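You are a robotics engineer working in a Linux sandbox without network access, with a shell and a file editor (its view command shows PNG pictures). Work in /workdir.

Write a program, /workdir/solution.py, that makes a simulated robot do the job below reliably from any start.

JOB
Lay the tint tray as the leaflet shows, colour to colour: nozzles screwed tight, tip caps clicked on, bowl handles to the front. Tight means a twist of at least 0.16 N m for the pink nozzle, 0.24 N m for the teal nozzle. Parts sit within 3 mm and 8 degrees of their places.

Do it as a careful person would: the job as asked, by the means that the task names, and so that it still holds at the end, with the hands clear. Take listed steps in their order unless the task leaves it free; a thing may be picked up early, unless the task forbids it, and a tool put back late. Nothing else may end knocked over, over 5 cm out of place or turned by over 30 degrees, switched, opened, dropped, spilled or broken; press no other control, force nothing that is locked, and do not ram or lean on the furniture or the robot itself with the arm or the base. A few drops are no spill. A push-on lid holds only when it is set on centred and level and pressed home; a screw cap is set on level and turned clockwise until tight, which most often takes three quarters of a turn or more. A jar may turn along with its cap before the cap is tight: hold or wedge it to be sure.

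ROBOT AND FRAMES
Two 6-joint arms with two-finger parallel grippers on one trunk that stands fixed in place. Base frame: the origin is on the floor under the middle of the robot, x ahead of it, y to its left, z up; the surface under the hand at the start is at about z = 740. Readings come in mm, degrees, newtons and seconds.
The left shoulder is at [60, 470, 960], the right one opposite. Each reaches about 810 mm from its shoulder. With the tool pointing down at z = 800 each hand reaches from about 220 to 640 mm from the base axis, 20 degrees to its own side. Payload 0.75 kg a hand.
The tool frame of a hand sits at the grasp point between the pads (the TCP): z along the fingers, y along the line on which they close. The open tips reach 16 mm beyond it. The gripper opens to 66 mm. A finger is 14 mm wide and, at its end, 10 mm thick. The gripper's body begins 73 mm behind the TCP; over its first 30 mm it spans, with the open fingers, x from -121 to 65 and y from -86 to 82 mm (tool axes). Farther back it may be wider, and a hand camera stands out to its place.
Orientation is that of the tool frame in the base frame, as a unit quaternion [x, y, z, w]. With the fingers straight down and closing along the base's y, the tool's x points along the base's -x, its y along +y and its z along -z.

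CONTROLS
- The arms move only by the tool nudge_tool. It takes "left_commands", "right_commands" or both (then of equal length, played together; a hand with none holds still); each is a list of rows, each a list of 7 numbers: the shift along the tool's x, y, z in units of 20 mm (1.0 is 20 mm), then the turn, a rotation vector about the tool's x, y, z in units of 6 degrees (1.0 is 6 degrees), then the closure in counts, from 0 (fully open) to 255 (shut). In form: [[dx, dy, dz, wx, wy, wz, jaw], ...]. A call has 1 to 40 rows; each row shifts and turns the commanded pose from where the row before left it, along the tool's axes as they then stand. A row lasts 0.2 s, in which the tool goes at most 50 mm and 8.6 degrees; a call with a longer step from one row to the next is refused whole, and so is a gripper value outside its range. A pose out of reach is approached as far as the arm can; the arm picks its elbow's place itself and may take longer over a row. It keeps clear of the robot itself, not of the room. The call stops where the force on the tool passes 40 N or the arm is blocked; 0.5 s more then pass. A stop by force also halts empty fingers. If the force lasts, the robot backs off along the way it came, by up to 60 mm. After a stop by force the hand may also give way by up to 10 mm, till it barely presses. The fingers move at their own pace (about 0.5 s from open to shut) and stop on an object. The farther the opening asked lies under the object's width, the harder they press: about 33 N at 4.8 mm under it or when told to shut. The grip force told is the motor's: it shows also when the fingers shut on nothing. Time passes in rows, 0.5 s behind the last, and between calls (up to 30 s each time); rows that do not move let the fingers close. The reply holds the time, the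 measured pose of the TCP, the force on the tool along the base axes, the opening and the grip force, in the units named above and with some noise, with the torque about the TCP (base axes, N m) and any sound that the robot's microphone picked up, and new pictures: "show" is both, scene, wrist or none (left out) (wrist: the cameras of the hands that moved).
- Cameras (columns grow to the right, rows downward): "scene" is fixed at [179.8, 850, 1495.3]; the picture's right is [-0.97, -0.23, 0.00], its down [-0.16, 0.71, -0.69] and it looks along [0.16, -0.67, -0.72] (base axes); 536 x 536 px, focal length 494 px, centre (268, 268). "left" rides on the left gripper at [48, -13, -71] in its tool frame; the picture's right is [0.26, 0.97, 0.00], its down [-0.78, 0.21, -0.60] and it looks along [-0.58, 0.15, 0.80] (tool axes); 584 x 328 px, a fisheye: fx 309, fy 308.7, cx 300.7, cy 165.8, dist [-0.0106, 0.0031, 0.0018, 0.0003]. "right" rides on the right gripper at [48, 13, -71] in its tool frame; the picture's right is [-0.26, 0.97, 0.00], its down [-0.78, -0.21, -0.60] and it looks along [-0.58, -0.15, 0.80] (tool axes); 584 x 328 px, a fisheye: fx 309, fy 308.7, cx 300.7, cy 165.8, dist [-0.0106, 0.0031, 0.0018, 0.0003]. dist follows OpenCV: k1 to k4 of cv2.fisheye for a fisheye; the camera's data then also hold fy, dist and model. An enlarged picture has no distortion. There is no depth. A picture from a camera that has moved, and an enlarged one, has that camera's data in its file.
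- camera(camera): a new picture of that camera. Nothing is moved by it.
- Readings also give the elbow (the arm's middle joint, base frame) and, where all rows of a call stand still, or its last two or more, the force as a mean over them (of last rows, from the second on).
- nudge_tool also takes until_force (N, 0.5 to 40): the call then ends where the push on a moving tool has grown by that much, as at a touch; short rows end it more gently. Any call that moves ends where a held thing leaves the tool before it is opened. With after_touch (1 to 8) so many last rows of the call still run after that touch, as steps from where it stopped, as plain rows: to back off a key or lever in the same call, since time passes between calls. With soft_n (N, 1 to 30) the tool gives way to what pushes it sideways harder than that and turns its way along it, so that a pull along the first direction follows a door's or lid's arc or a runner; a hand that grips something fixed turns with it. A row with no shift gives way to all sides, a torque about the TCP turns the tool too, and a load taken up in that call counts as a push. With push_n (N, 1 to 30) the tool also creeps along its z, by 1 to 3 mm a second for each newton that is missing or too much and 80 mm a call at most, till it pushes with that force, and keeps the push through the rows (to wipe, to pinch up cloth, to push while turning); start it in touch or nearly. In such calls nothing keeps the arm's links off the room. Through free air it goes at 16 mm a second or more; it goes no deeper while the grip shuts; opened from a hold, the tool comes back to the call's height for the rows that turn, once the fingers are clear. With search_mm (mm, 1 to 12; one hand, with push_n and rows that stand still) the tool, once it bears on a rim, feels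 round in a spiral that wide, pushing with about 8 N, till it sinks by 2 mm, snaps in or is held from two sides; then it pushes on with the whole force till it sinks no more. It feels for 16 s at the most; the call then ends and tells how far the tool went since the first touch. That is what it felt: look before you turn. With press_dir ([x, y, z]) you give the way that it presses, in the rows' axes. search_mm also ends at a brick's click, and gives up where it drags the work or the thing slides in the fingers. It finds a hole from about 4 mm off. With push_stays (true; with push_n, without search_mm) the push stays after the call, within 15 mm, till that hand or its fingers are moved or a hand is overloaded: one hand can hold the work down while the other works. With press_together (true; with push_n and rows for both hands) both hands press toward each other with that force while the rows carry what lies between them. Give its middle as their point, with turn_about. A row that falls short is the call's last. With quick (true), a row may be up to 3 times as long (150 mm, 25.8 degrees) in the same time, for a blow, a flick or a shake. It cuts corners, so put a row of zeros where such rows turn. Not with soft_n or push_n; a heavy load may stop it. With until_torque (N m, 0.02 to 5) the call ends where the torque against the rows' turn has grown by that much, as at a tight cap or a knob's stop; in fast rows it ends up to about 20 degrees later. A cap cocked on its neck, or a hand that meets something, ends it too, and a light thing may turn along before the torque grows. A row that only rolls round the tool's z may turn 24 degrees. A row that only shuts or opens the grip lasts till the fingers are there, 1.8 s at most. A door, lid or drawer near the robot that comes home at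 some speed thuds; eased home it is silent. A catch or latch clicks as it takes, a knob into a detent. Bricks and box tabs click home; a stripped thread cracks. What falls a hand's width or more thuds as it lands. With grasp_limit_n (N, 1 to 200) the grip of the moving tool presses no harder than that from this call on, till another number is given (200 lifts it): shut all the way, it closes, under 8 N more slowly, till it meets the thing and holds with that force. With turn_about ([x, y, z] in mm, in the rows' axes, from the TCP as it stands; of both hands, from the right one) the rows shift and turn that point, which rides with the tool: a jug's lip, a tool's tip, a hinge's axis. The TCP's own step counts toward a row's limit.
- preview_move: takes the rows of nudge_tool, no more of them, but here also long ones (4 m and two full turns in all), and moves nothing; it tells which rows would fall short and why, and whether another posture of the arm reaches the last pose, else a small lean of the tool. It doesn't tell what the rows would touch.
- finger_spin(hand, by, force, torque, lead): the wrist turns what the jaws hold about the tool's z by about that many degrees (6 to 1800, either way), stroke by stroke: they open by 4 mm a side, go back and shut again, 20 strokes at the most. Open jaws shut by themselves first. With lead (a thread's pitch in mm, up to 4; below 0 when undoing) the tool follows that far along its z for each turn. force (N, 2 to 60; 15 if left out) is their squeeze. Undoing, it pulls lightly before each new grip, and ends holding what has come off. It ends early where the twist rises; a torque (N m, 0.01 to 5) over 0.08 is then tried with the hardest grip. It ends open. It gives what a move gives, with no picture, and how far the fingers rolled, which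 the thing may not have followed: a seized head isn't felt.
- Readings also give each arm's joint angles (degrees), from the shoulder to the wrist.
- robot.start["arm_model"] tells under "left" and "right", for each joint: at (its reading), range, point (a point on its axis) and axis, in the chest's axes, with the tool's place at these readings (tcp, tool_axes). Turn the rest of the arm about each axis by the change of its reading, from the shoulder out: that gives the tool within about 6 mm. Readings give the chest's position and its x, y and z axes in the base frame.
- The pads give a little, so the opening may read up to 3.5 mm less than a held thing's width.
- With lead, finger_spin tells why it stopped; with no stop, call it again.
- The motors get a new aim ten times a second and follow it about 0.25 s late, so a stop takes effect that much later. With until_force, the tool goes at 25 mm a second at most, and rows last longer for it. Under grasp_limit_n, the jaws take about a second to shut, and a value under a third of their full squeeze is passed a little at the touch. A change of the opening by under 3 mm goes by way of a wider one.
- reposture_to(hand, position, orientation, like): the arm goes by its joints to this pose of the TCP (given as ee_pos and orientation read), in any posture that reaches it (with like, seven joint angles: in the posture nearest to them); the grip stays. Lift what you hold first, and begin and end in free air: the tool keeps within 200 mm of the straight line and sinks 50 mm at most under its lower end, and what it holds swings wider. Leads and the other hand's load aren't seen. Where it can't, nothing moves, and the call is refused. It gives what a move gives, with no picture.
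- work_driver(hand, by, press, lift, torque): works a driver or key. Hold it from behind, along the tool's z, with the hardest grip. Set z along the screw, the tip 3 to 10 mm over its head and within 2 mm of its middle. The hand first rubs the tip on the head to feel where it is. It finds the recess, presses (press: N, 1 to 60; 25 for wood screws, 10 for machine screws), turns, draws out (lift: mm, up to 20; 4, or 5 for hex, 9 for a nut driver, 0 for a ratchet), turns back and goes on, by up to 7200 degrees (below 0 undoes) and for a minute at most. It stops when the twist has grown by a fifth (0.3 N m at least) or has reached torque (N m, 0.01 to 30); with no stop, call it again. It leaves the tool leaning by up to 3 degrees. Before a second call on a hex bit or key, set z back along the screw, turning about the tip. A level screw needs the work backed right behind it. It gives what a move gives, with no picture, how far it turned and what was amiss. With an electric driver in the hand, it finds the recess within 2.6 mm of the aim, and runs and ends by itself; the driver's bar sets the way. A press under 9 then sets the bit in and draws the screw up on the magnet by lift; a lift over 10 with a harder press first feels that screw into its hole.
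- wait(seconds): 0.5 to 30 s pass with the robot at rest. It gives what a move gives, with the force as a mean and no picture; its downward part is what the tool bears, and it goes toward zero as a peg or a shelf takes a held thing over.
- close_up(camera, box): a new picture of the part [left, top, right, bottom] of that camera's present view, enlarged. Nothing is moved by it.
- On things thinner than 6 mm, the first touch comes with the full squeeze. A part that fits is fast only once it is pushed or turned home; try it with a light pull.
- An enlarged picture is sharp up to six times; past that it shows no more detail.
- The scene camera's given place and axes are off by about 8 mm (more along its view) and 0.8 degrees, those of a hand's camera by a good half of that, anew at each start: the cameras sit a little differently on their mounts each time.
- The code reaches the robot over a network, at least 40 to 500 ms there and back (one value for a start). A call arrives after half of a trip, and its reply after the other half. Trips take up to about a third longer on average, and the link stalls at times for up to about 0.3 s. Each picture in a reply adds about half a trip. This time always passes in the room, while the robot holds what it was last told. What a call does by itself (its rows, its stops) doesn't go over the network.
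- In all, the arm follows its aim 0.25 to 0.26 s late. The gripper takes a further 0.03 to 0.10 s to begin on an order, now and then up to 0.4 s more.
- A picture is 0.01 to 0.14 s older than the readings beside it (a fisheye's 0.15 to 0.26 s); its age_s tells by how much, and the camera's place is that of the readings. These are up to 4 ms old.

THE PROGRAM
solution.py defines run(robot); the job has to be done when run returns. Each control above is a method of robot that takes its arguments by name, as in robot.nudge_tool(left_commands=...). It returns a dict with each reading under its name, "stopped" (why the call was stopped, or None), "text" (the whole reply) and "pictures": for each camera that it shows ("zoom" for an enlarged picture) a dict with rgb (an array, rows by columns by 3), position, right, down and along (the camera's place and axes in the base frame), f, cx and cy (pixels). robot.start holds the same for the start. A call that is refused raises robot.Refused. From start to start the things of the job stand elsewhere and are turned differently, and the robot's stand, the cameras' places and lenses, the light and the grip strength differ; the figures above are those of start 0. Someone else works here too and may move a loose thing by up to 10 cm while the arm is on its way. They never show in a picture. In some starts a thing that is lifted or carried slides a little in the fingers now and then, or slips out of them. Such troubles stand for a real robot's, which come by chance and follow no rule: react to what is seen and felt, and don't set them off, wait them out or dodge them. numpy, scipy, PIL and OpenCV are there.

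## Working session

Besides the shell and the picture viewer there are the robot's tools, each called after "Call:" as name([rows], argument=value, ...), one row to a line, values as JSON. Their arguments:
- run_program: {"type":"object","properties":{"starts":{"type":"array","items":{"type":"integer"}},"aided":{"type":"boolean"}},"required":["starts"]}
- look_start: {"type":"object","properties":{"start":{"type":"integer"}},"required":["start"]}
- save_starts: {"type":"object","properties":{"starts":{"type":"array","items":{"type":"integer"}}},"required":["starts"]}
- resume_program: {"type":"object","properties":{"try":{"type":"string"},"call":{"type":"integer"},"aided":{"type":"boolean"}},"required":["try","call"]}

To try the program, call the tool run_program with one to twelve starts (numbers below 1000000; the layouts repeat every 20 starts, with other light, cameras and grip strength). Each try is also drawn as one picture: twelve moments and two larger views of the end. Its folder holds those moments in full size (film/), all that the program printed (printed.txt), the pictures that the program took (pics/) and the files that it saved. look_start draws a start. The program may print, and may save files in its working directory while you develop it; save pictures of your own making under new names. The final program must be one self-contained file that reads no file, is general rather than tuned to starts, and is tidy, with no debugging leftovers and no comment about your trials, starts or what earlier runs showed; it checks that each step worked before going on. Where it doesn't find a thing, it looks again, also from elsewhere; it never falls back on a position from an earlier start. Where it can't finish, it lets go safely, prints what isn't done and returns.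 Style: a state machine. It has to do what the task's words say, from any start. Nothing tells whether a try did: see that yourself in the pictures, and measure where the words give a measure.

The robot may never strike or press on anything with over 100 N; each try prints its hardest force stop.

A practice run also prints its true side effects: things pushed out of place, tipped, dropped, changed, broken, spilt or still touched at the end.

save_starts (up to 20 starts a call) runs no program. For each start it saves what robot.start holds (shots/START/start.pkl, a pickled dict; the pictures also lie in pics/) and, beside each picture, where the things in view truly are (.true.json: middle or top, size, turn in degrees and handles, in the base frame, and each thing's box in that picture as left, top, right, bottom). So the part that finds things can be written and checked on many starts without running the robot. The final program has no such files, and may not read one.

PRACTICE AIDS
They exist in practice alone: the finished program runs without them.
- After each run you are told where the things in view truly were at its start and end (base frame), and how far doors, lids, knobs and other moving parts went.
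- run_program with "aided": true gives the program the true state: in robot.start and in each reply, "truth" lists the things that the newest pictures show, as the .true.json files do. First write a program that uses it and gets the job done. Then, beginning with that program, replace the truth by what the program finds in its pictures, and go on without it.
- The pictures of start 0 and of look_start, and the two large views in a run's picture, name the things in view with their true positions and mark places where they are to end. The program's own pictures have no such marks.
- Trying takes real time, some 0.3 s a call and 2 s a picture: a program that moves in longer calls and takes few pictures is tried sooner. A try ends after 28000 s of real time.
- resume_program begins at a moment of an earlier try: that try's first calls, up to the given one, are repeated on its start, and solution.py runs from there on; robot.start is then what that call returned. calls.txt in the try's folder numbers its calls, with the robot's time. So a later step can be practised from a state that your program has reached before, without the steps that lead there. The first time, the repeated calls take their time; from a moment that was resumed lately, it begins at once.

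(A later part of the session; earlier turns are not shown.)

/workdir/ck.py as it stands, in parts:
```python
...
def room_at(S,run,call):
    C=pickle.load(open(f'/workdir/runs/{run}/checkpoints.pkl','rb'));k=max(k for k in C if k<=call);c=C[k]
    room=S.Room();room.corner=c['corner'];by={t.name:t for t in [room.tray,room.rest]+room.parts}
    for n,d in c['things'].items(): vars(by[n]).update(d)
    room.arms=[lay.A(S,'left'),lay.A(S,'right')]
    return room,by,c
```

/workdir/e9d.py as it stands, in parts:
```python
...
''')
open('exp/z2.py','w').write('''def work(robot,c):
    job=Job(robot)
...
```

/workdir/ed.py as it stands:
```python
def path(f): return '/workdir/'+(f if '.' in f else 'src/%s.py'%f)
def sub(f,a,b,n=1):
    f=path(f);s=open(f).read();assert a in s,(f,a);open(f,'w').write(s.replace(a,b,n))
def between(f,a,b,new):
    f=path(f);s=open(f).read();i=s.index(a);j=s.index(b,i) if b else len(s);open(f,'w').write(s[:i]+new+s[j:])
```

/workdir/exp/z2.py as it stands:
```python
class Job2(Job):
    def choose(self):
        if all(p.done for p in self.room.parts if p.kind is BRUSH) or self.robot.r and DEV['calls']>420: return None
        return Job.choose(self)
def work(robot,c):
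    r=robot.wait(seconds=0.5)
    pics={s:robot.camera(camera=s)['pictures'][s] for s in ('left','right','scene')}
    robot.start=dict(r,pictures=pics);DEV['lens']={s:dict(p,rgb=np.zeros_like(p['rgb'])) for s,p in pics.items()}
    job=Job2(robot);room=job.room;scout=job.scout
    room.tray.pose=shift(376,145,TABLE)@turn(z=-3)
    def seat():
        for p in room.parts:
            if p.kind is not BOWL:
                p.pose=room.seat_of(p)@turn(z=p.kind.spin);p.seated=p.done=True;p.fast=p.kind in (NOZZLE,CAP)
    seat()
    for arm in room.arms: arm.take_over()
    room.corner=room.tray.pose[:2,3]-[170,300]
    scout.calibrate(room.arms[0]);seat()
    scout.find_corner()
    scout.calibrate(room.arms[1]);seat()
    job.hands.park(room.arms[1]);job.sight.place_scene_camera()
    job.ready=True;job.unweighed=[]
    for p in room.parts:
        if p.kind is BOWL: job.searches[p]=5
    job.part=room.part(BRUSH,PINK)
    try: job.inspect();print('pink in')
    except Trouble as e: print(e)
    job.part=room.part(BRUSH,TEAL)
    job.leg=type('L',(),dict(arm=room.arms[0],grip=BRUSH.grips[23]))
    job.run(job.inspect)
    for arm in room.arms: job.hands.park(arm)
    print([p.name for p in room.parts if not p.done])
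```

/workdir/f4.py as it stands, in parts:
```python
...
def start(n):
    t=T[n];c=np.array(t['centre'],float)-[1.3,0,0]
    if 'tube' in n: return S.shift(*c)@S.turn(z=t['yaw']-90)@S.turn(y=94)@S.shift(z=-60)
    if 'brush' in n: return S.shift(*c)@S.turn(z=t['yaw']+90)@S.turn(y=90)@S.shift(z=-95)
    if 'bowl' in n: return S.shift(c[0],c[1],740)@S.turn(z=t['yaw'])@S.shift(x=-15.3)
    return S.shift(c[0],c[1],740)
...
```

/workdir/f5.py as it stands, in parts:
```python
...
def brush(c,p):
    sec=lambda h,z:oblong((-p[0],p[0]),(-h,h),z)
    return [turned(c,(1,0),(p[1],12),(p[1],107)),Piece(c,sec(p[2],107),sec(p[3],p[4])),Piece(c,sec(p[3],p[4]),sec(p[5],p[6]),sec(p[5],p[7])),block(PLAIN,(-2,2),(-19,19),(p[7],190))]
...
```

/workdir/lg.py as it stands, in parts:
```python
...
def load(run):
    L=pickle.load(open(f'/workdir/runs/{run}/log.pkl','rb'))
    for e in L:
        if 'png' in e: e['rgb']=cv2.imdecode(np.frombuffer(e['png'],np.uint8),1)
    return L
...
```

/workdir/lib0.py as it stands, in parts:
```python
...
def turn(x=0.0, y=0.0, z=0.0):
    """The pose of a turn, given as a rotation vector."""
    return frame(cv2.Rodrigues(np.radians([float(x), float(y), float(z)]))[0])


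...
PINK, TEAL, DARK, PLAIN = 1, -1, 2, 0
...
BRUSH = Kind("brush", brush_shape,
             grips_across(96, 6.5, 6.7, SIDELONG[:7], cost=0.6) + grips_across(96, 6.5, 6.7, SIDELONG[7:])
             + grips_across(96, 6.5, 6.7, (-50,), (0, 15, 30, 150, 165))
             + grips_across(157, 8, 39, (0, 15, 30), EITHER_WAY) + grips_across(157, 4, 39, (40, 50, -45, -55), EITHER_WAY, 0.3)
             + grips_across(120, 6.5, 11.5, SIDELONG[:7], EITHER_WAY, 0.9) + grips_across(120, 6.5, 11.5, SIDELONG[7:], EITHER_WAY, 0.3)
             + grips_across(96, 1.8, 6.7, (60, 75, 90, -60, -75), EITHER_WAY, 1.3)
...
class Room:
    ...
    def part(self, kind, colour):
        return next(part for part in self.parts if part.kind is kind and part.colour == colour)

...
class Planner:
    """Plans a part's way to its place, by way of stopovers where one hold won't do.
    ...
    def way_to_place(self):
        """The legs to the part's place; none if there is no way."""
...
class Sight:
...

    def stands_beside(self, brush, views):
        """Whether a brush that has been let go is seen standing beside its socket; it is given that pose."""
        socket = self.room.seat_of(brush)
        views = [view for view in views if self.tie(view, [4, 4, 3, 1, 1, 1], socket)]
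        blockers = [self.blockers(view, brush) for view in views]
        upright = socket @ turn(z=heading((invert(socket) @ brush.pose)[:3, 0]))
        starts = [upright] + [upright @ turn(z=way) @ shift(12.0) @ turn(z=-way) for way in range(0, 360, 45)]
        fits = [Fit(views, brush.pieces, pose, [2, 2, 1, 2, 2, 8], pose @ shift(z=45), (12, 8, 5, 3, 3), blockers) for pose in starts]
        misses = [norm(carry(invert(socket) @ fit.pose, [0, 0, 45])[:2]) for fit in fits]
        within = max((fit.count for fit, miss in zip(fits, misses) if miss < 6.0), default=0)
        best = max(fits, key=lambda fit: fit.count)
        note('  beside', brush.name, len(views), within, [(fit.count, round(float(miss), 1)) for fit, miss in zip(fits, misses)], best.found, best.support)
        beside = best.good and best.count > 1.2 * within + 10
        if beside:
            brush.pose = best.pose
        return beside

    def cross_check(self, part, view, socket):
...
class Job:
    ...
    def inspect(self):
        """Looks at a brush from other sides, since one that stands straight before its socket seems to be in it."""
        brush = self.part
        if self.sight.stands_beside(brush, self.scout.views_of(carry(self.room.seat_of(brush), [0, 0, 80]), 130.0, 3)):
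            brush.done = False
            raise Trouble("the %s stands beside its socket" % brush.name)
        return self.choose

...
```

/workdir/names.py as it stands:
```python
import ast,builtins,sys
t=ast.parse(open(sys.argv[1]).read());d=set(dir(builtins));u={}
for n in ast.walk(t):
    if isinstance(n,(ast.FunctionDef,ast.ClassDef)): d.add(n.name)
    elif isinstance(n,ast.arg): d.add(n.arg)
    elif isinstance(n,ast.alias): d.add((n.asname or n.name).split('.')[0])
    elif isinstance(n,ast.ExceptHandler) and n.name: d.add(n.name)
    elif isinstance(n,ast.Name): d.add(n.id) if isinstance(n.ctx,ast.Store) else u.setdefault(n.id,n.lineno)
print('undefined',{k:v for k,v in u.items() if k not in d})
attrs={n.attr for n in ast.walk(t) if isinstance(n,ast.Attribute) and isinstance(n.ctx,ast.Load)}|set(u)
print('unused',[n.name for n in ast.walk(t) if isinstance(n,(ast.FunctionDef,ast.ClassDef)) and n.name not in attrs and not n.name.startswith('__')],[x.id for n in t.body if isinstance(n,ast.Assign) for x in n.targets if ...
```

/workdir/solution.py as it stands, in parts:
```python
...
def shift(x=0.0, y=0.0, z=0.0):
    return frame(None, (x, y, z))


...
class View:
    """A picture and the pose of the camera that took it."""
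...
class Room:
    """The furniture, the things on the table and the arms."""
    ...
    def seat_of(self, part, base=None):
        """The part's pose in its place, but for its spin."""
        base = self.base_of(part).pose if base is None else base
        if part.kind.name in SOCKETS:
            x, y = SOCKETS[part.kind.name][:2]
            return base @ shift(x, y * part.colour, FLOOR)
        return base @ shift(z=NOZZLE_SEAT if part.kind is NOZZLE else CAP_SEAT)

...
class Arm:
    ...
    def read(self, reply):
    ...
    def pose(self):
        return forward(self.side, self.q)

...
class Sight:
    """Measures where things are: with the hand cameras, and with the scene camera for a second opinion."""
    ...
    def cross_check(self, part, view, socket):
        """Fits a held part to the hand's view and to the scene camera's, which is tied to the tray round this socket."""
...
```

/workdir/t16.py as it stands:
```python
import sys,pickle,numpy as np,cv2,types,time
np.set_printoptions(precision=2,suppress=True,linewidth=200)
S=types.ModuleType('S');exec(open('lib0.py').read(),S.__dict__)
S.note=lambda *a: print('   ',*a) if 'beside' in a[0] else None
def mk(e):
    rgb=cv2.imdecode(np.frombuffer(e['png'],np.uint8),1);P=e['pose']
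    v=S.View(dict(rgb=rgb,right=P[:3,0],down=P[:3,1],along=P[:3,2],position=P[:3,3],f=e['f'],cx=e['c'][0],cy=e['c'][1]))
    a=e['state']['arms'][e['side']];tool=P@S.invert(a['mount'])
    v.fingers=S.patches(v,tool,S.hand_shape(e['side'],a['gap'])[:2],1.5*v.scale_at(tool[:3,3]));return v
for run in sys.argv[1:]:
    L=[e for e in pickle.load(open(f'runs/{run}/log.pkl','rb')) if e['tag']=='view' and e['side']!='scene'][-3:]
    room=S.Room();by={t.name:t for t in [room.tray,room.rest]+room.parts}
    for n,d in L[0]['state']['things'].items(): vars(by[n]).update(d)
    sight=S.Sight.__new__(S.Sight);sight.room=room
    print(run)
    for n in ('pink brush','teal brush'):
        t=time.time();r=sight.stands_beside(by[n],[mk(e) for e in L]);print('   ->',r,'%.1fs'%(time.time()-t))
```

View /tmp/b.png

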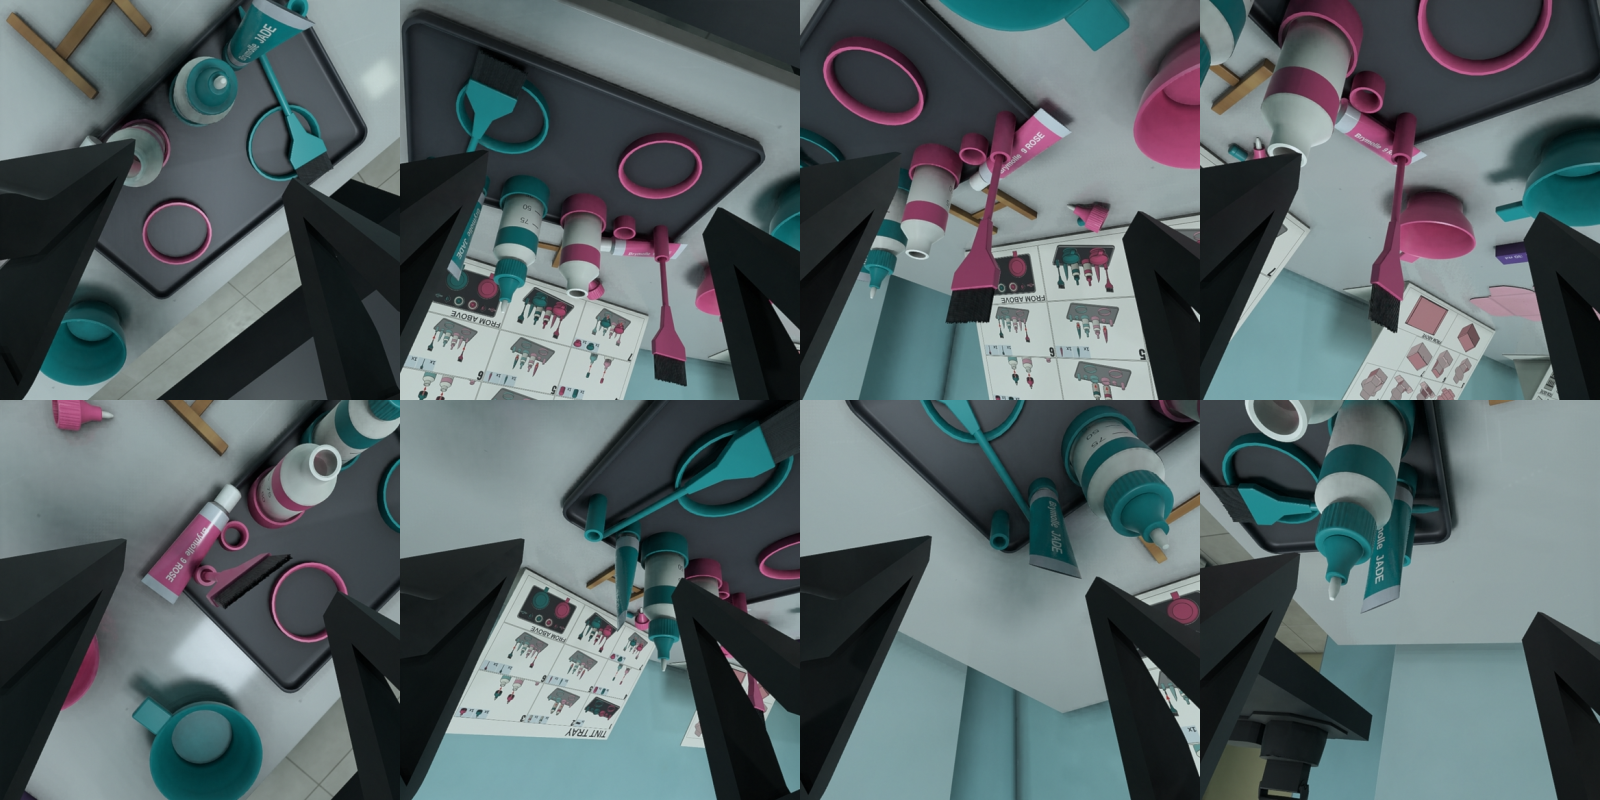

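View /workdir/runs/041_start218/film.png

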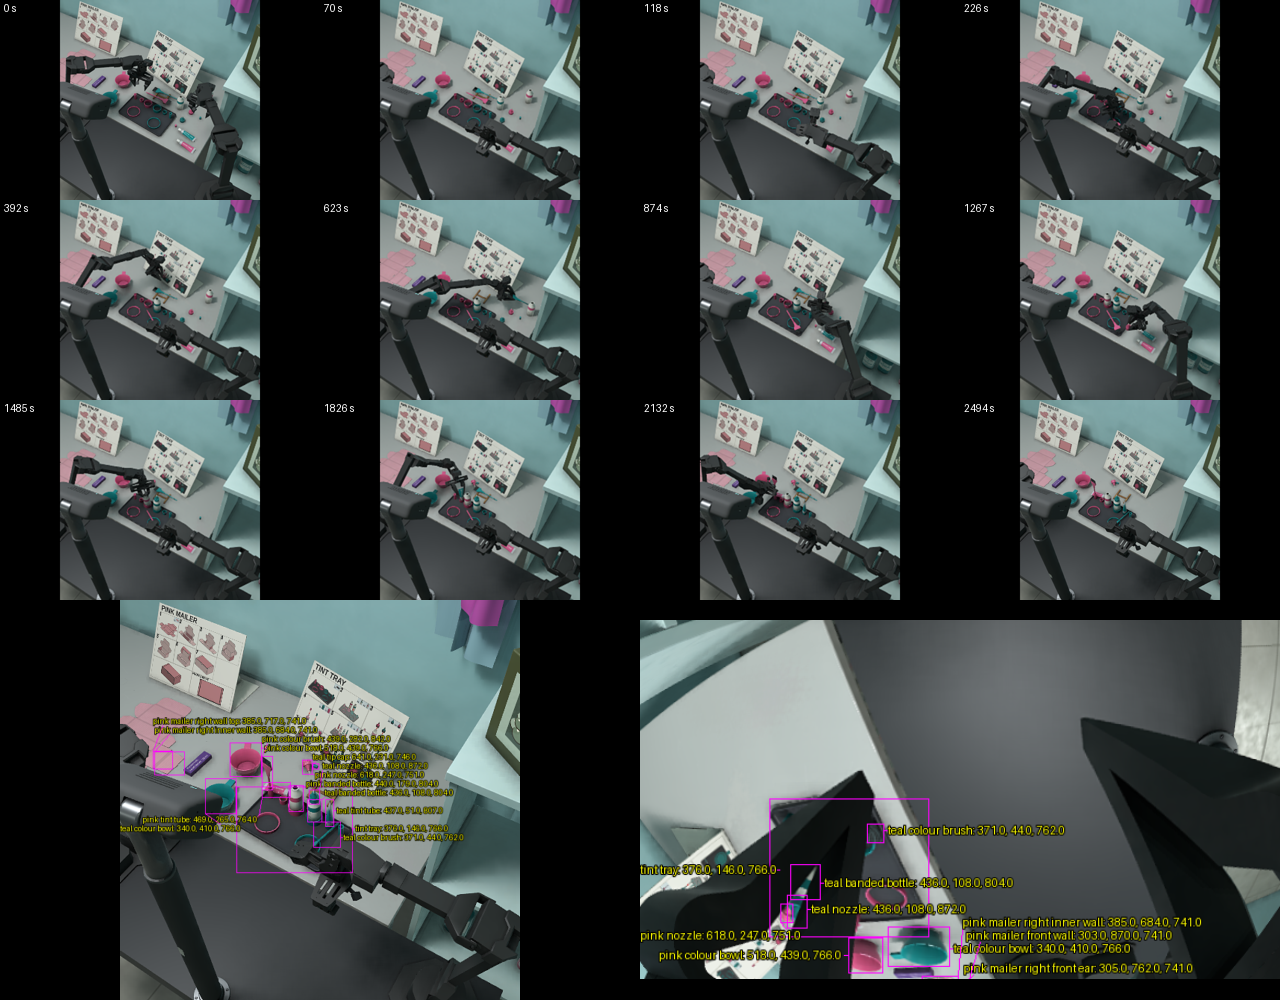

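```bash
cd /workdir; cat > e14c.py <<'E'
from ed import *
sub('h_sight','''    def stands_beside(self, brush, views):
        """Whether a brush that has been let go is seen standing beside its socket; it is given that pose."""
''','''    def out_of_socket(self, brush, views):
        """Whether a brush that has been let go is gone, or stands beside its socket; in that case it is given that pose."""
''')
sub('h_sight','''            brush.pose = best.pose
        return beside
''','''            brush.pose = best.pose
        return beside or best.denied
''')
sub('l_job','self.sight.stands_beside(','self.sight.out_of_socket(')
sub('l_job','"the %s stands beside its socket"','"the %s is not in its socket"')
E
python e14c.py; python bld.py final; cp final_040.py solution.py
cat > t17.py <<'E'
import sys,pickle,numpy as np,cv2,types,time
src=open('t16.py').read().split('for run in')[0];exec(src)
V=[e for e in pickle.load(open('runs/041_start218/log.pkl','rb')) if e['tag']=='view' and e['side']!='scene']
def setup(L):
    room=S.Room();by={t.name:t for t in [room.tray,room.rest]+room.parts}
    for n,d in L[0]['state']['things'].items(): vars(by[n]).update(d)
    sight=S.Sight.__new__(S.Sight);sight.room=room;return room,by,sight
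k=int(sys.argv[1])
if k==0:
    room,by,sight=setup(V[-3:]);print('gone',sight.out_of_socket(by['teal brush'],[mk(e) for e in V[-3:]]))
else:
    room,by,sight=setup(V[-3:]);print('no views',sight.out_of_socket(by['teal brush'],[]))
L=V[-6:-3]
for way in range(20+45*k,360,90):
    room,by,sight=setup(L);b=by['pink brush'];seat=room.seat_of(b);off=10.5*np.array([np.cos(np.radians(way)),np.sin(np.radians(way)),0])
    room.seat_of=lambda p,s=S.shift(*off)@seat: s
    print(way,sight.out_of_socket(b,[mk(e) for e in L]),'found foot off true socket',(b.pose[:3,3]-seat[:3,3]).round(1))
E
export OMP_NUM_THREADS=1 OPENBLAS_NUM_THREADS=1
(timeout 100 python t17.py 0 > o16a.txt 2>&1 & timeout 100 python t17.py 1 > o16b.txt 2>&1; wait); cat o16a.txt o16b.txt
```

```text
      beside teal brush 3 4 [(4, 0.5), (2, 12.2), (5, 12.2), (10, 9.7), (8, 10.4), (21, 9.0), (3, 12.1), (7, 9.0), (7, 7.9)] [14  7  0] 0.09859154929577464
gone True
      beside pink brush 3 49 [(49, 5.6), (10, 12.3), (19, 9.8), (49, 11.0), (68, 6.4), (148, 11.4), (149, 11.5), (58, 13.7), (15, 11.4)] [67 61 21] 0.8142076502732241
20 True found foot off true socket [ 1.1 -0.5  1.5]
      beside pink brush 3 0 [(145, 10.1), (47, 11.7), (51, 14.0), (20, 13.0), (29, 11.8), (15, 9.4), (119, 8.5), (149, 10.7), (75, 8.8)] [67 61 21] 0.8186813186813187
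110 True found foot off true socket [ 0.9 -0.3  1.5]
      beside pink brush 3 0 [(148, 9.1), (149, 9.5), (149, 9.6), (101, 10.4), (33, 11.5), (9, 12.3), (40, 11.4), (91, 7.7), (71, 12.5)] [67 61 21] 0.8142076502732241
200 True found foot off true socket [ 1.1 -0.5  1.5]
      beside pink brush 3 65 [(65, 3.5), (8, 13.1), (19, 11.9), (70, 13.5), (149, 10.5), (108, 9.7), (28, 12.8), (18, 11.2), (33, 12.7)] [67 61 21] 0.8186813186813187
290 True found foot off true socket [ 0.8 -0.3  1.5]
      beside teal brush 0 0 [(0, 0.0), (0, 12.0), (0, 12.0), (0, 12.0), (0, 12.0), (0, 12.0), (0, 12.0), (0, 12.0), (0, 12.0)] [] 0.0
no views False
      beside pink brush 3 67 [(67, 4.2), (18, 11.2), (50, 11.8), (30, 10.4), (27, 11.2), (103, 11.1), (148, 11.2), (149, 11.3), (21, 12.2)] [67 61 21] 0.8186813186813187
65 True found foot off true socket [ 1.2 -0.3  1.5]
      beside pink brush 3 0 [(131, 8.5), (68, 12.0), (67, 13.1), (67, 7.1), (14, 11.0), (3, 11.4), (8, 12.5), (105, 10.2), (149, 9.9)] [67 61 21] 0.8142076502732241
155 True found foot off true socket [ 1.  -0.5  1.5]
      beside pink brush 3 94 [(147, 9.2), (60, 10.7), (149, 9.8), (149, 9.9), (109, 6.5), (94, 5.8), (58, 9.2), (15, 11.9), (67, 13.4)] [67 61 21] 0.8142076502732241
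245 True found foot off true socket [ 1.2 -0.3  1.5]
      beside pink brush 3 7 [(7, 1.7), (18, 10.9), (23, 12.1), (44, 14.9), (76, 10.7), (149, 11.2), (74, 7.2), (34, 9.7), (11, 12.2)] [67 61 21] 0.8142076502732241
335 True found foot off true socket [ 0.9 -0.4  1.5]
```

```bash
cd /workdir; python - <<'E'
from PIL import Image, ImageDraw
import glob
W=Image.new('RGB',(3*640,3*600))
for k,s in enumerate((210,211,212,213,214,215,216,217,220)):
    im=Image.open(sorted(glob.glob(f'runs/040_start{s}/film/*.png'))[-1]).convert('RGB');w,h=im.size
    a=im.crop((int(w*.27),int(h*.30),int(w*.70),int(h*.76))).resize((640,600),Image.LANCZOS);ImageDraw.Draw(a).text((4,4),str(s),fill='yellow');W.paste(a,((k%3)*640,(k//3)*600))
W.save('/tmp/a.png')
E
```

```text
(no output)
```

View /tmp/a.png

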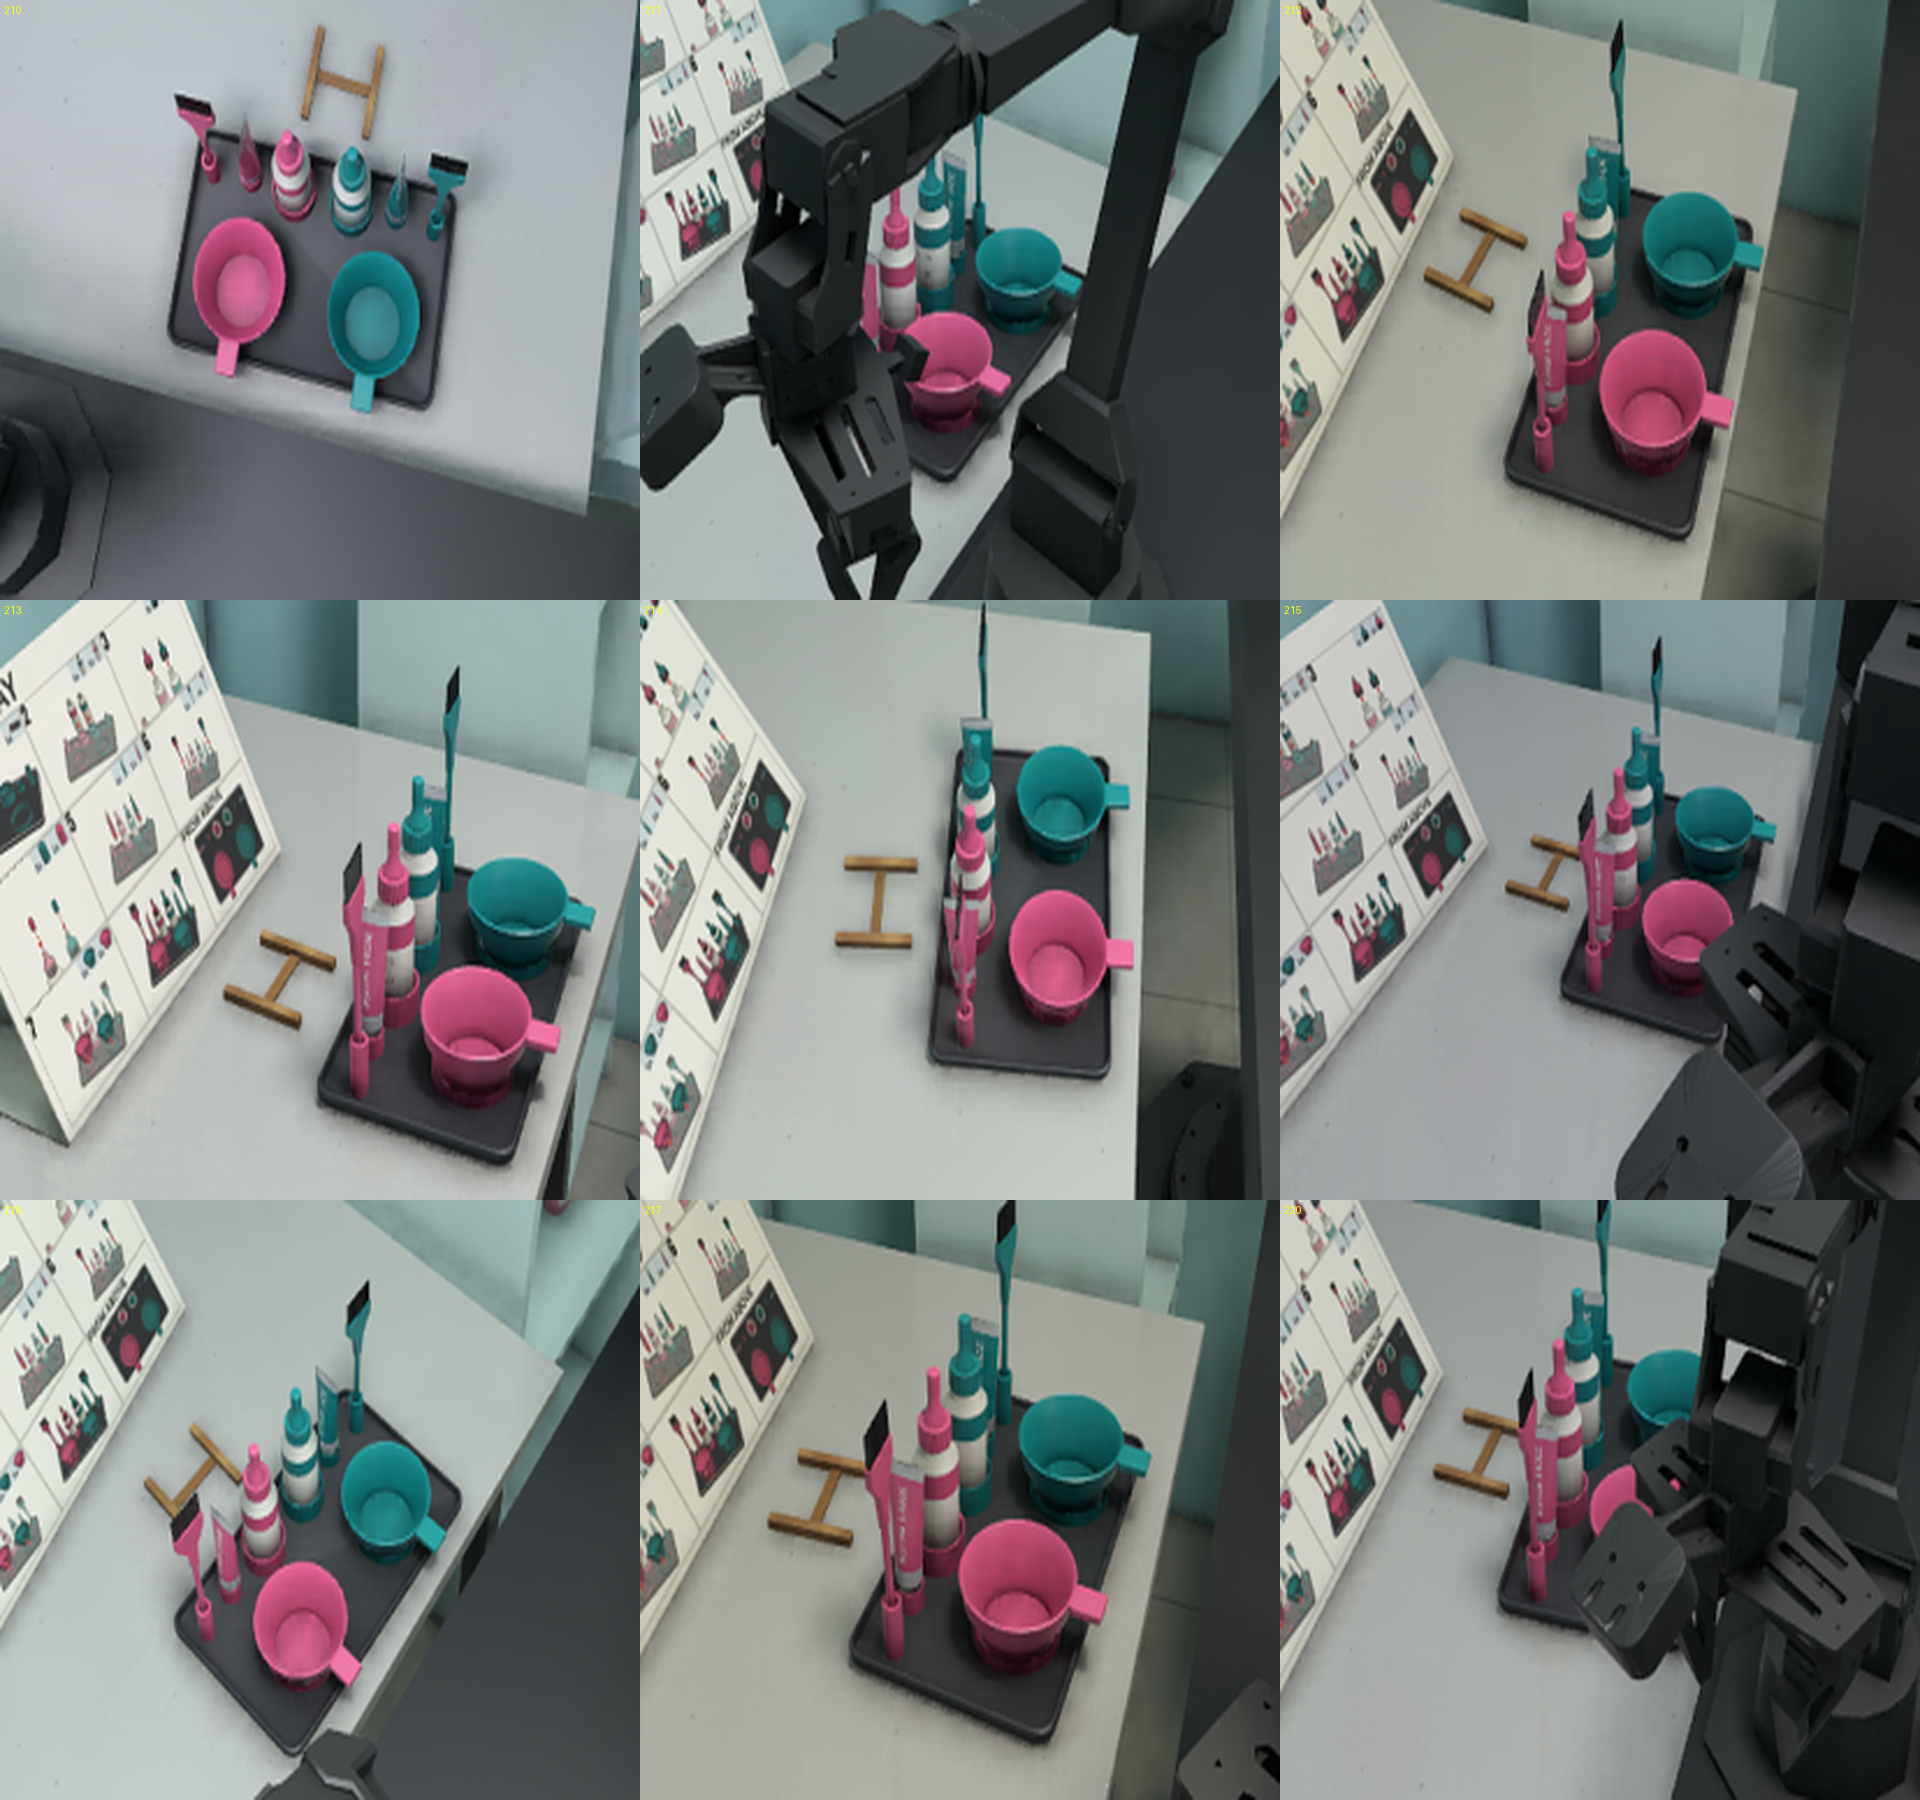

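```bash
cd /workdir; cat > t18.py <<'E'
import sys,types,numpy as np,time,ck
S=types.ModuleType('S');exec(open('lib0.py').read(),S.__dict__);S.note=lambda *a:None
run,call=sys.argv[1],int(sys.argv[2])
for name in ('teal brush','pink brush'):
  for way in (0,90,160,270):
    room,by,c=ck.room_at(S,run,call);b=by[name]
    b.pose=room.seat_of(b)@S.turn(z=way)@S.shift(11.5)@S.turn(z=-way);b.seated=True;b.done=False
    t=time.time();w=S.Planner(room,b).way_to_place()
    print(run,name,way,[(l.arm.side,S.BRUSH.grips.index(l.grip),round(float(l.cost),1),l.start.lift) for l in w],'%.1fs'%(time.time()-t),flush=True)
E
export OMP_NUM_THREADS=1 OPENBLAS_NUM_THREADS=1
(timeout 60 python t18.py 039_start101 945 > o16a.txt 2>&1 & timeout 60 python t18.py 039_start114 1285 > o16b.txt 2>&1; wait); cat o16a.txt o16b.txt
python - <<'E'
s=open('exp/z2.py').read()
s=s.replace("""        if all(p.done for p in self.room.parts if p.kind is BRUSH) or self.robot.r and DEV['calls']>420: return None
""","""        teal=self.room.part(BRUSH,TEAL)
        for p in self.room.parts:
            if p is not teal: self.tries[p]=99
        if teal.done or DEV['calls']>230 or time.time()-T0>660: return None
""").replace("class Job2","T0=time.time()\nclass Job2")
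s=s.replace("""    job.part=room.part(BRUSH,PINK)
    try: job.inspect();print('pink in')
    except Trouble as e: print(e)
""","")
open('exp/z2.py','w').write(s)
E
python bld.py z2
```

```text
039_start101 teal brush 0 [('right', 16, 2.3, 67.0)] 1.4s
039_start101 teal brush 90 [('right', 16, 2.4, 67.0)] 1.3s
039_start101 teal brush 160 [('right', 16, 2.1, 67.0)] 1.7s
039_start101 teal brush 270 [('right', 16, 2.1, 67.0)] 1.4s
039_start101 pink brush 0 [('left', 14, 1.5, 67.0)] 1.0s
039_start101 pink brush 90 [('left', 14, 1.5, 67.0)] 1.1s
039_start101 pink brush 160 [('left', 14, 1.5, 67.0)] 1.0s
039_start101 pink brush 270 [('left', 14, 1.5, 67.0)] 0.8s
039_start114 teal brush 0 [('right', 15, 1.8, 67.0)] 1.2s
039_start114 teal brush 90 [('right', 15, 1.8, 67.0)] 1.0s
039_start114 teal brush 160 [('right', 15, 1.8, 67.0)] 1.2s
039_start114 teal brush 270 [('right', 15, 1.8, 67.0)] 1.1s
039_start114 pink brush 0 [('left', 14, 1.5, 67.0)] 1.1s
039_start114 pink brush 90 [('left', 14, 1.5, 67.0)] 0.9s
039_start114 pink brush 160 [('left', 14, 1.5, 67.0)] 0.9s
039_start114 pink brush 270 [('left', 14, 1.5, 67.0)] 0.9s
```

Call:
resume_program(try="040_start218", call=1300, aided=true)

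```text
start 218: the program ran to its end; ended at 2637 s after 153 calls; force stops 0; side effects: none; picture: runs/042_start218/film.png
truly, at the start (base frame, mm): tint tray middle [375.0, 145.0, 766.0], turned -93.0 degrees; pink colour bowl middle [518.0, 439.0, 766.0], turned 30.0 degrees; pink banded bottle middle [680.0, -144.0, 797.0], turned -87.0 degrees; pink tint tube middle [298.0, -176.0, 750.0], turned -5.0 degrees; pink colour brush middle [523.0, 156.0, 753.0], turned -178.0 degrees; teal colour bowl middle [340.0, 410.0, 766.0], turned 1.0 degrees; teal banded bottle middle [533.0, -9.0, 797.0], turned -95.0 degrees; teal tint tube middle [370.0, -146.0, 750.0], turned -5.0 degrees; teal colour brush middle [578.0, 127.0, 753.0], turned -178.0 degrees; pink nozzle middle [534.0, -91.0, 765.0], turned -118.0 degrees; pink tip cap middle [391.0, -59.0, 749.0], turned -111.0 degrees; teal nozzle middle [449.0, -72.0, 765.0], turned -77.0 degrees; teal tip cap middle [524.0, -162.0, 749.0], turned -107.0 degrees; brush rest middle [551.0, 142.0, 745.0], turned -89.0 degrees; tint tray leaflet middle [764.0, 178.0, 873.0], turned -103.0 degrees
truly, at the end (base frame, mm): tint tray middle [376.0, 146.0, 766.0], turned -93.0 degrees; pink colour bowl middle [518.0, 439.0, 766.0], turned 30.0 degrees; pink banded bottle middle [440.0, 179.0, 804.0], turned 131.0 degrees; pink tint tube middle [469.0, 266.0, 764.0], turned 5.0 degrees; pink colour brush middle [439.0, 282.0, 842.0], turned -11.0 degrees; teal colour bowl middle [340.0, 410.0, 766.0], turned 1.0 degrees; teal banded bottle middle [436.0, 108.0, 804.0], turned -111.0 degrees; teal tint tube middle [437.0, 51.0, 807.0], turned -152.0 degrees; teal colour brush middle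 [427.0, 2.0, 842.0], turned -3.0 degrees; pink nozzle middle [618.0, 247.0, 751.0], turned -78.0 degrees; teal nozzle middle [436.0, 108.0, 872.0], turned -129.0 degrees; teal tip cap middle [641.0, 231.0, 746.0], turned 179.0 degrees; pink mailer right front ear middle [305.0, 762.0, 741.0], turned to -0.0 degrees (shut 90.0, open 0.0); pink mailer front wall middle [303.0, 870.0, 741.0], turned to 0.0 degrees (shut 90.0, open 0.0); pink mailer right wall top middle [385.0, 717.0, 741.0], turned to -0.0 degrees (shut 90.0, open 0.0); pink mailer right inner wall middle [385.0, 684.0, 741.0], turned to -0.0 degrees (shut 90.0, open 0.0)
truly, parts that move: pink mailer right inner wall turns from 90 (shut) to 0 (open) degrees: -0 at the start, -0 to -0 on the way, -0 at the end; pink mailer right wall top turns from 90 (shut) to 0 (open) degrees: -0 at the start, -0 to -0 on the way, -0 at the end; pink mailer right outer wall turns from 90 (shut) to 0 (open) degrees: -0 at the start, -0 to -0 on the way, -0 at the end; pink mailer right front ear turns from 90 (shut) to 0 (open) degrees: -0 at the start, -0 to -0 on the way, -0 at the end; pink mailer front wall turns from 90 (shut) to 0 (open) degrees: 0 at the start, 0 to 0 on the way, 0 at the end
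Trouble: the teal brush is not in its socket
['pink nozzle', 'pink tip cap', 'teal tip cap', 'pink tube', 'teal tube', 'pink bowl', 'teal bowl']
```

```bash
cd /workdir; cp final_040.py solution.py; d=$(ls -dt runs/* | head -1); echo $d; grep -v "  fit \| miss " $d/notes.txt | cut -c1-250 | tail -70
```

```text
runs/042_start218
[75 2485s]   find teal bowl 0.84 0.00
[75 2485s]     cand teal brush [0.78 0.73] sup 0.59 [359.56  47.15 761.29] [-0.98  0.19 -0.  ]
[75 2485s]     cand teal brush [0.67 0.37] sup 0.29 [368.57  54.34 750.8 ] [-0.98  0.2  -0.  ]
[75 2485s]   find teal brush 0.84 0.68
[75 2485s]     cand teal tip cap [0.71 0.  ] sup 0.15 [455.46  37.64 753.55] [ 0.95 -0.3   0.  ]
[75 2485s]     cand teal tip cap [0.7 0. ] sup 0.22 [455.88  37.34 753.65] [-0.95  0.3  -0.  ]
[75 2485s]     cand teal tip cap [0.85 0.27] sup 0.25 [448.73  33.76 756.15] [ 0. -0.  1.]
[75 2485s]     cand teal tip cap [0.81 0.27] sup 0.14 [448.32  34.68 756.14] [-0.  0. -1.]
[75 2485s]     cand teal tip cap [0.5  0.27] sup 0.30 [389.68  42.62 753.74] [ 0.98 -0.19 -0.  ]
[75 2485s]   find teal tip cap 0.84 0.00
[75 2485s]   find pink bowl 0.74 0.00
[75 2485s]     cand pink tube [0.78] sup 0.61 [741.11 110.02 750.36] [-0.98 -0.2  -0.08]
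[75 2485s]     cand pink tube [0.71] sup 0.33 [740.77 110.63 750.39] [-0.91 -0.41 -0.08]
[75 2485s]   find pink tube 0.74 0.62
[75 2485s]   find pink tip cap 0.74 0.00
[75 2485s]     cand pink nozzle [0.87] sup 0.77 [694.73 103.07 752.43] [-0.92  0.03 -0.39]
[75 2485s]     cand pink nozzle [0.9] sup 0.94 [736.1  107.76 756.04] [ 0.99  0.17 -0.  ]
[75 2485s]     cand pink nozzle [0.86] sup 0.67 [694.19 100.29 752.5 ] [-0.91 -0.14 -0.39]
[75 2485s]     cand pink nozzle [0.89] sup 0.94 [736.35 104.56 756.05] [ 1.   -0.03 -0.  ]
[75 2485s]     cand pink nozzle [0.72] sup 0.27 [724.37 105.93 765.1 ] [-0. -0.  1.]
[75 2485s]   find pink nozzle 0.74 0.79
[75 2485s]   find teal bowl 0.74 0.00
[75 2485s]     cand teal brush [0.78 0.73] sup 0.59 [359.56  47.15 761.29] [-0.98  0.19 -0.  ]
[75 2485s]     cand teal brush [0.67 0.37] sup 0.29 [368.57  54.34 750.8 ] [-0.98  0.2  -0.  ]
[75 2485s]   find teal brush 0.74 0.68
[75 2485s]     cand teal tip cap [0.71 0.  ] sup 0.15 [455.46  37.64 753.55] [ 0.95 -0.3   0.  ]
[75 2485s]     cand teal tip cap [0.7 0. ] sup 0.22 [455.88  37.34 753.65] [-0.95  0.3  -0.  ]
[75 2485s]     cand teal tip cap [0.85 0.27] sup 0.25 [448.73  33.76 756.15] [ 0. -0.  1.]
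[75 2485s]     cand teal tip cap [0.81 0.27] sup 0.14 [448.32  34.68 756.14] [-0.  0. -1.]
[75 2485s]     cand teal tip cap [0.5  0.27] sup 0.30 [389.68  42.62 753.74] [ 0.98 -0.19 -0.  ]
[75 2485s]   find teal tip cap 0.74 0.00
[75 2485s]   find pink bowl 0.66 0.00
[75 2485s]   find pink tube 0.66 0.00
[75 2485s]   find pink tip cap 0.66 0.00
[75 2485s]   find teal bowl 0.66 0.00
[75 2485s]     cand teal brush [0.78 0.73] sup 0.59 [359.56  47.15 761.29] [-0.98  0.19 -0.  ]
[75 2485s]     cand teal brush [0.67 0.37] sup 0.29 [368.57  54.34 750.8 ] [-0.98  0.2  -0.  ]
[75 2485s]   find teal brush 0.66 0.68
[75 2485s]     cand teal tip cap [0.52] sup 0.38 [749.76 206.03 748.96] [ 0. -0.  1.]
[75 2485s]     cand teal tip cap [0.52] sup 0.44 [748.53 205.29 749.03] [-0.  0. -1.]
[75 2485s]   find teal tip cap 0.66 0.04
[75 2485s]   seated? pink tube 2 0.05
[75 2485s]   seated? pink bowl 2 0.05
[75 2485s]   seated? teal bowl 9 0.06
[75 2485s]   find pink bowl 0.72 0.00
[75 2485s]   find pink tube 0.72 0.00
[75 2485s]   find pink tip cap 0.72 0.00
[75 2485s]   find teal bowl 0.72 0.00
[75 2485s]     cand teal tip cap [0.59] sup 0.57 [690.82 188.74 765.27] [ 0.2  -0.04 -0.98]
[75 2485s]     cand teal tip cap [0.58] sup 0.38 [721.5  196.06 756.42] [ 0.2   0.08 -0.98]
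[75 2485s]   find teal tip cap 0.72 0.34
[75 2485s] STATE choose teal brush
[75 2485s] STATE plan teal brush
[75 2485s] PLAN teal brush [('right', 28, np.int64(180), 3.4, 'F')]
[75 2485s] STATE pick teal brush
[95 2536s] gap 11.50
[100 2541s] STATE place teal brush
[107 2557s]   tie 22 0.12 [ 0.49  0.29  0.    0.   -0.    0.07]
[113 2563s]   tie 19 0.10 [ 0.45  0.42  0.    0.   -0.    0.21]
[134 2590s] pushed [-3.9 -7.1  7.6] [413.93   5.58 867.75]
[135 2591s] HOP 0 0 height 0.44
[137 2591s]   tie 22 0.11 [-0.02  0.12 -0.    0.   -0.   -0.14]
[145 2600s] placed teal brush True -0.15
[145 2600s] STATE inspect teal brush
[152 2627s]   tie 132 0.92 [ 0.12  0.42  1.07 -0.64 -0.14 -0.47]
[152 2627s]   tie 212 0.92 [-0.15  0.61  0.39 -0.37 -0.   -0.28]
[152 2627s]   tie 140 0.78 [-0.72  1.41  1.48 -0.12 -0.13 -0.49]
[152 2627s]   beside teal brush 3 151 [(151, 0.7), (78, 7.1), (82, 6.6), (59, 6.9), (54, 7.5), (146, 2.5), (149, 2.5), (96, 6.3), (19, 12.0)] [29 87 35] 0.86
[152 2627s] STATE choose teal brush
[153 2637s] END cpu 50
```

```bash
cd /workdir; python bld.py final; cp solution.py final_042.py; python names.py solution.py; diff final_040.py solution.py; grep -n "note(\|DEV\|dev_\|checkpoint\|open(\|pickle\|truth\|traceback" solution.py; awk 'length>140' solution.py | wc -l; python -c "import solution; print('imports', callable(solution.run))"; wc -l solution.py; for s in 210 211 212 213 214 215 216 217 218 220; do echo $s $(cat runs/040_start$s/printed.txt | cut -c1-140); done
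```

```text
undefined {}
unused [] []
1774a1775,1798
>     def tie(self, view, spread, socket):
>         """Sets a view's pose right by the tray, which may be off by `spread` round this socket; whether it is seen well."""
>         tray = self.room.tray
>         fit = Fit([view], tray.pieces, tray.pose, spread, socket, (14, 10, 7, 4, 3, 3), [self.blockers(view, tray)])
>         if fit.good:
>             view.pose, view.doubt = tray.pose @ invert(fit.pose) @ view.pose, 0.3
>         return fit.good
> 
>     def out_of_socket(self, brush, views):
>         """Whether a brush that has been let go is gone, or stands beside its socket; in that case it is given that pose."""
>         socket = self.room.seat_of(brush)
>         views = [view for view in views if self.tie(view, [4, 4, 3, 1, 1, 1], socket)]
>         blockers = [self.blockers(view, brush) for view in views]
>         upright = socket @ turn(z=heading((invert(socket) @ brush.pose)[:3, 0]))
>         starts = [upright] + [upright @ turn(z=way) @ shift(12.0) @ turn(z=-way) for way in range(0, 360, 45)]
>         fits = [Fit(views, brush.pieces, pose, [2, 2, 1, 2, 2, 8], pose @ shift(z=45), (12, 8, 5, 3, 3), blockers) for pose in starts]
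>         misses = [norm(carry(invert(socket) @ fit.pose, [0, 0, 45])[:2]) for fit in fits]
>         within = max((fit.count for fit, miss in zip(fits, misses) if miss < 6.0), default=0)
>         best = max(fits, key=lambda fit: fit.count)
>         beside = best.good and best.count > 1.2 * within + 10
>         if beside:
>             brush.pose = best.pose
>         return beside or best.denied
> 
1777,1779c1801,1802
<         tray, second = self.room.tray, self.overlook(np.r_[part.points(), socket[:3, 3] + ring(50, 0)], 240.0)
<         tie = Fit([second], tray.pieces, tray.pose, [5, 5, 0, 0, 0, 1], socket, (14, 10, 7, 4, 3, 3), [self.blockers(second, tray)])
<         if not tie.good:
---
>         second = self.overlook(np.r_[part.points(), socket[:3, 3] + ring(50, 0)], 240.0)
>         if not self.tie(second, [5, 5, 0, 0, 0, 1], socket):
1781c1804
<         second.pose, second.doubt, view.doubt = tray.pose @ invert(tie.pose) @ second.pose, 0.3, 1.5
---
>         view.doubt = 1.5
2454c2477,2478
<         if state in (self.pick, self.place, self.sweep) and not (isinstance(trouble, Moved) and self.troubles[self.part] < 2):
---
>         handling = state in (self.pick, self.place, self.inspect, self.sweep)
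>         if handling and not (isinstance(trouble, Moved) and self.troubles[self.part] < 2):
2594a2619,2626
>         return self.inspect if self.part.kind is BRUSH and self.part.done else self.choose
> 
>     def inspect(self):
>         """Looks at a brush from other sides, since one that stands straight before its socket seems to be in it."""
>         brush = self.part
>         if self.sight.out_of_socket(brush, self.scout.views_of(carry(self.room.seat_of(brush), [0, 0, 80]), 130.0, 3)):
>             brush.done = False
>             raise Trouble("the %s is not in its socket" % brush.name)
4
imports True
2691 solution.py
210 The tray is laid.
211 The tray is laid.
212 The tray is laid.
213 Trouble: the left arm was stopped: stopped in row 2 (left hand): the held thing left the tool; the commanded pose is now the measured one The tray is laid.
214 The tray is laid.
215 Trouble: the teal tube sits askew in the fingers Trouble: the left arm was stopped: stopped in row 1 (left hand): the force on the tool passed its limit at 40 N (the readings are from after The tray is laid.
216 Trouble: the fingers do not get round the teal bottle The tray is laid.
217 The tray is laid.
218 The tray is laid.
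220 The tray is laid.
```

```bash
cd /workdir; cat > t19.py <<'E'
import pickle,numpy as np,cv2,types
from PIL import Image
def load(f):
    S=types.ModuleType('S');exec(open(f).read(),S.__dict__);return S
def mk(S,e):
    rgb=cv2.imdecode(np.frombuffer(e['png'],np.uint8),1);P=e['pose']
    return S.View(dict(rgb=rgb,right=P[:3,0],down=P[:3,1],along=P[:3,2],position=P[:3,3],f=e['f'],cx=e['c'][0],cy=e['c'][1]))
mods=[load('final_040.py'),load('solution.py')]
for run in ('039_start101','042_start218'):
    V=[e for e in pickle.load(open(f'runs/{run}/log.pkl','rb')) if e['tag']=='view']
    ks=[k for k,e in enumerate(V) if e['side']=='scene' and any(a['load'] for a in e['state']['arms'].values())][:4]
    for k in ks:
        out=[]
        for S in mods:
            room=S.Room();by={t.name:t for t in [room.tray,room.rest]+room.parts}
            for n,d in V[k]['state']['things'].items(): vars(by[n]).update(d)
            part=by[next(a['load'] for a in V[k]['state']['arms'].values() if a['load'])]
            s=S.Sight.__new__(S.Sight);s.room=room;s.overlook=lambda *a: mk(S,V[k])
            out.append((s.cross_check(part,mk(S,V[k-1]),room.seat_of(part)),part.pose))
        print(run,V[k]['n'],out[0][0],out[1][0],'pose difference',np.abs(out[0][1]-out[1][1]).max())
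Image.fromarray(np.hstack([cv2.resize(cv2.imdecode(np.frombuffer(V[k]['png'],np.uint8),1),(400,400)) for k in ks])).save('/tmp/b.png')
E
OMP_NUM_THREADS=1 timeout 120 python t19.py; cmp solution.py final_042.py && echo same
```

```text
039_start101 800 True True pose difference 0.0
039_start101 807 True True pose difference 0.0
039_start101 824 True True pose difference 0.0
039_start101 905 True True pose difference 0.0
042_start218 107 False False pose difference 0.0
042_start218 113 False False pose difference 0.0
042_start218 137 False False pose difference 0.0
same
```

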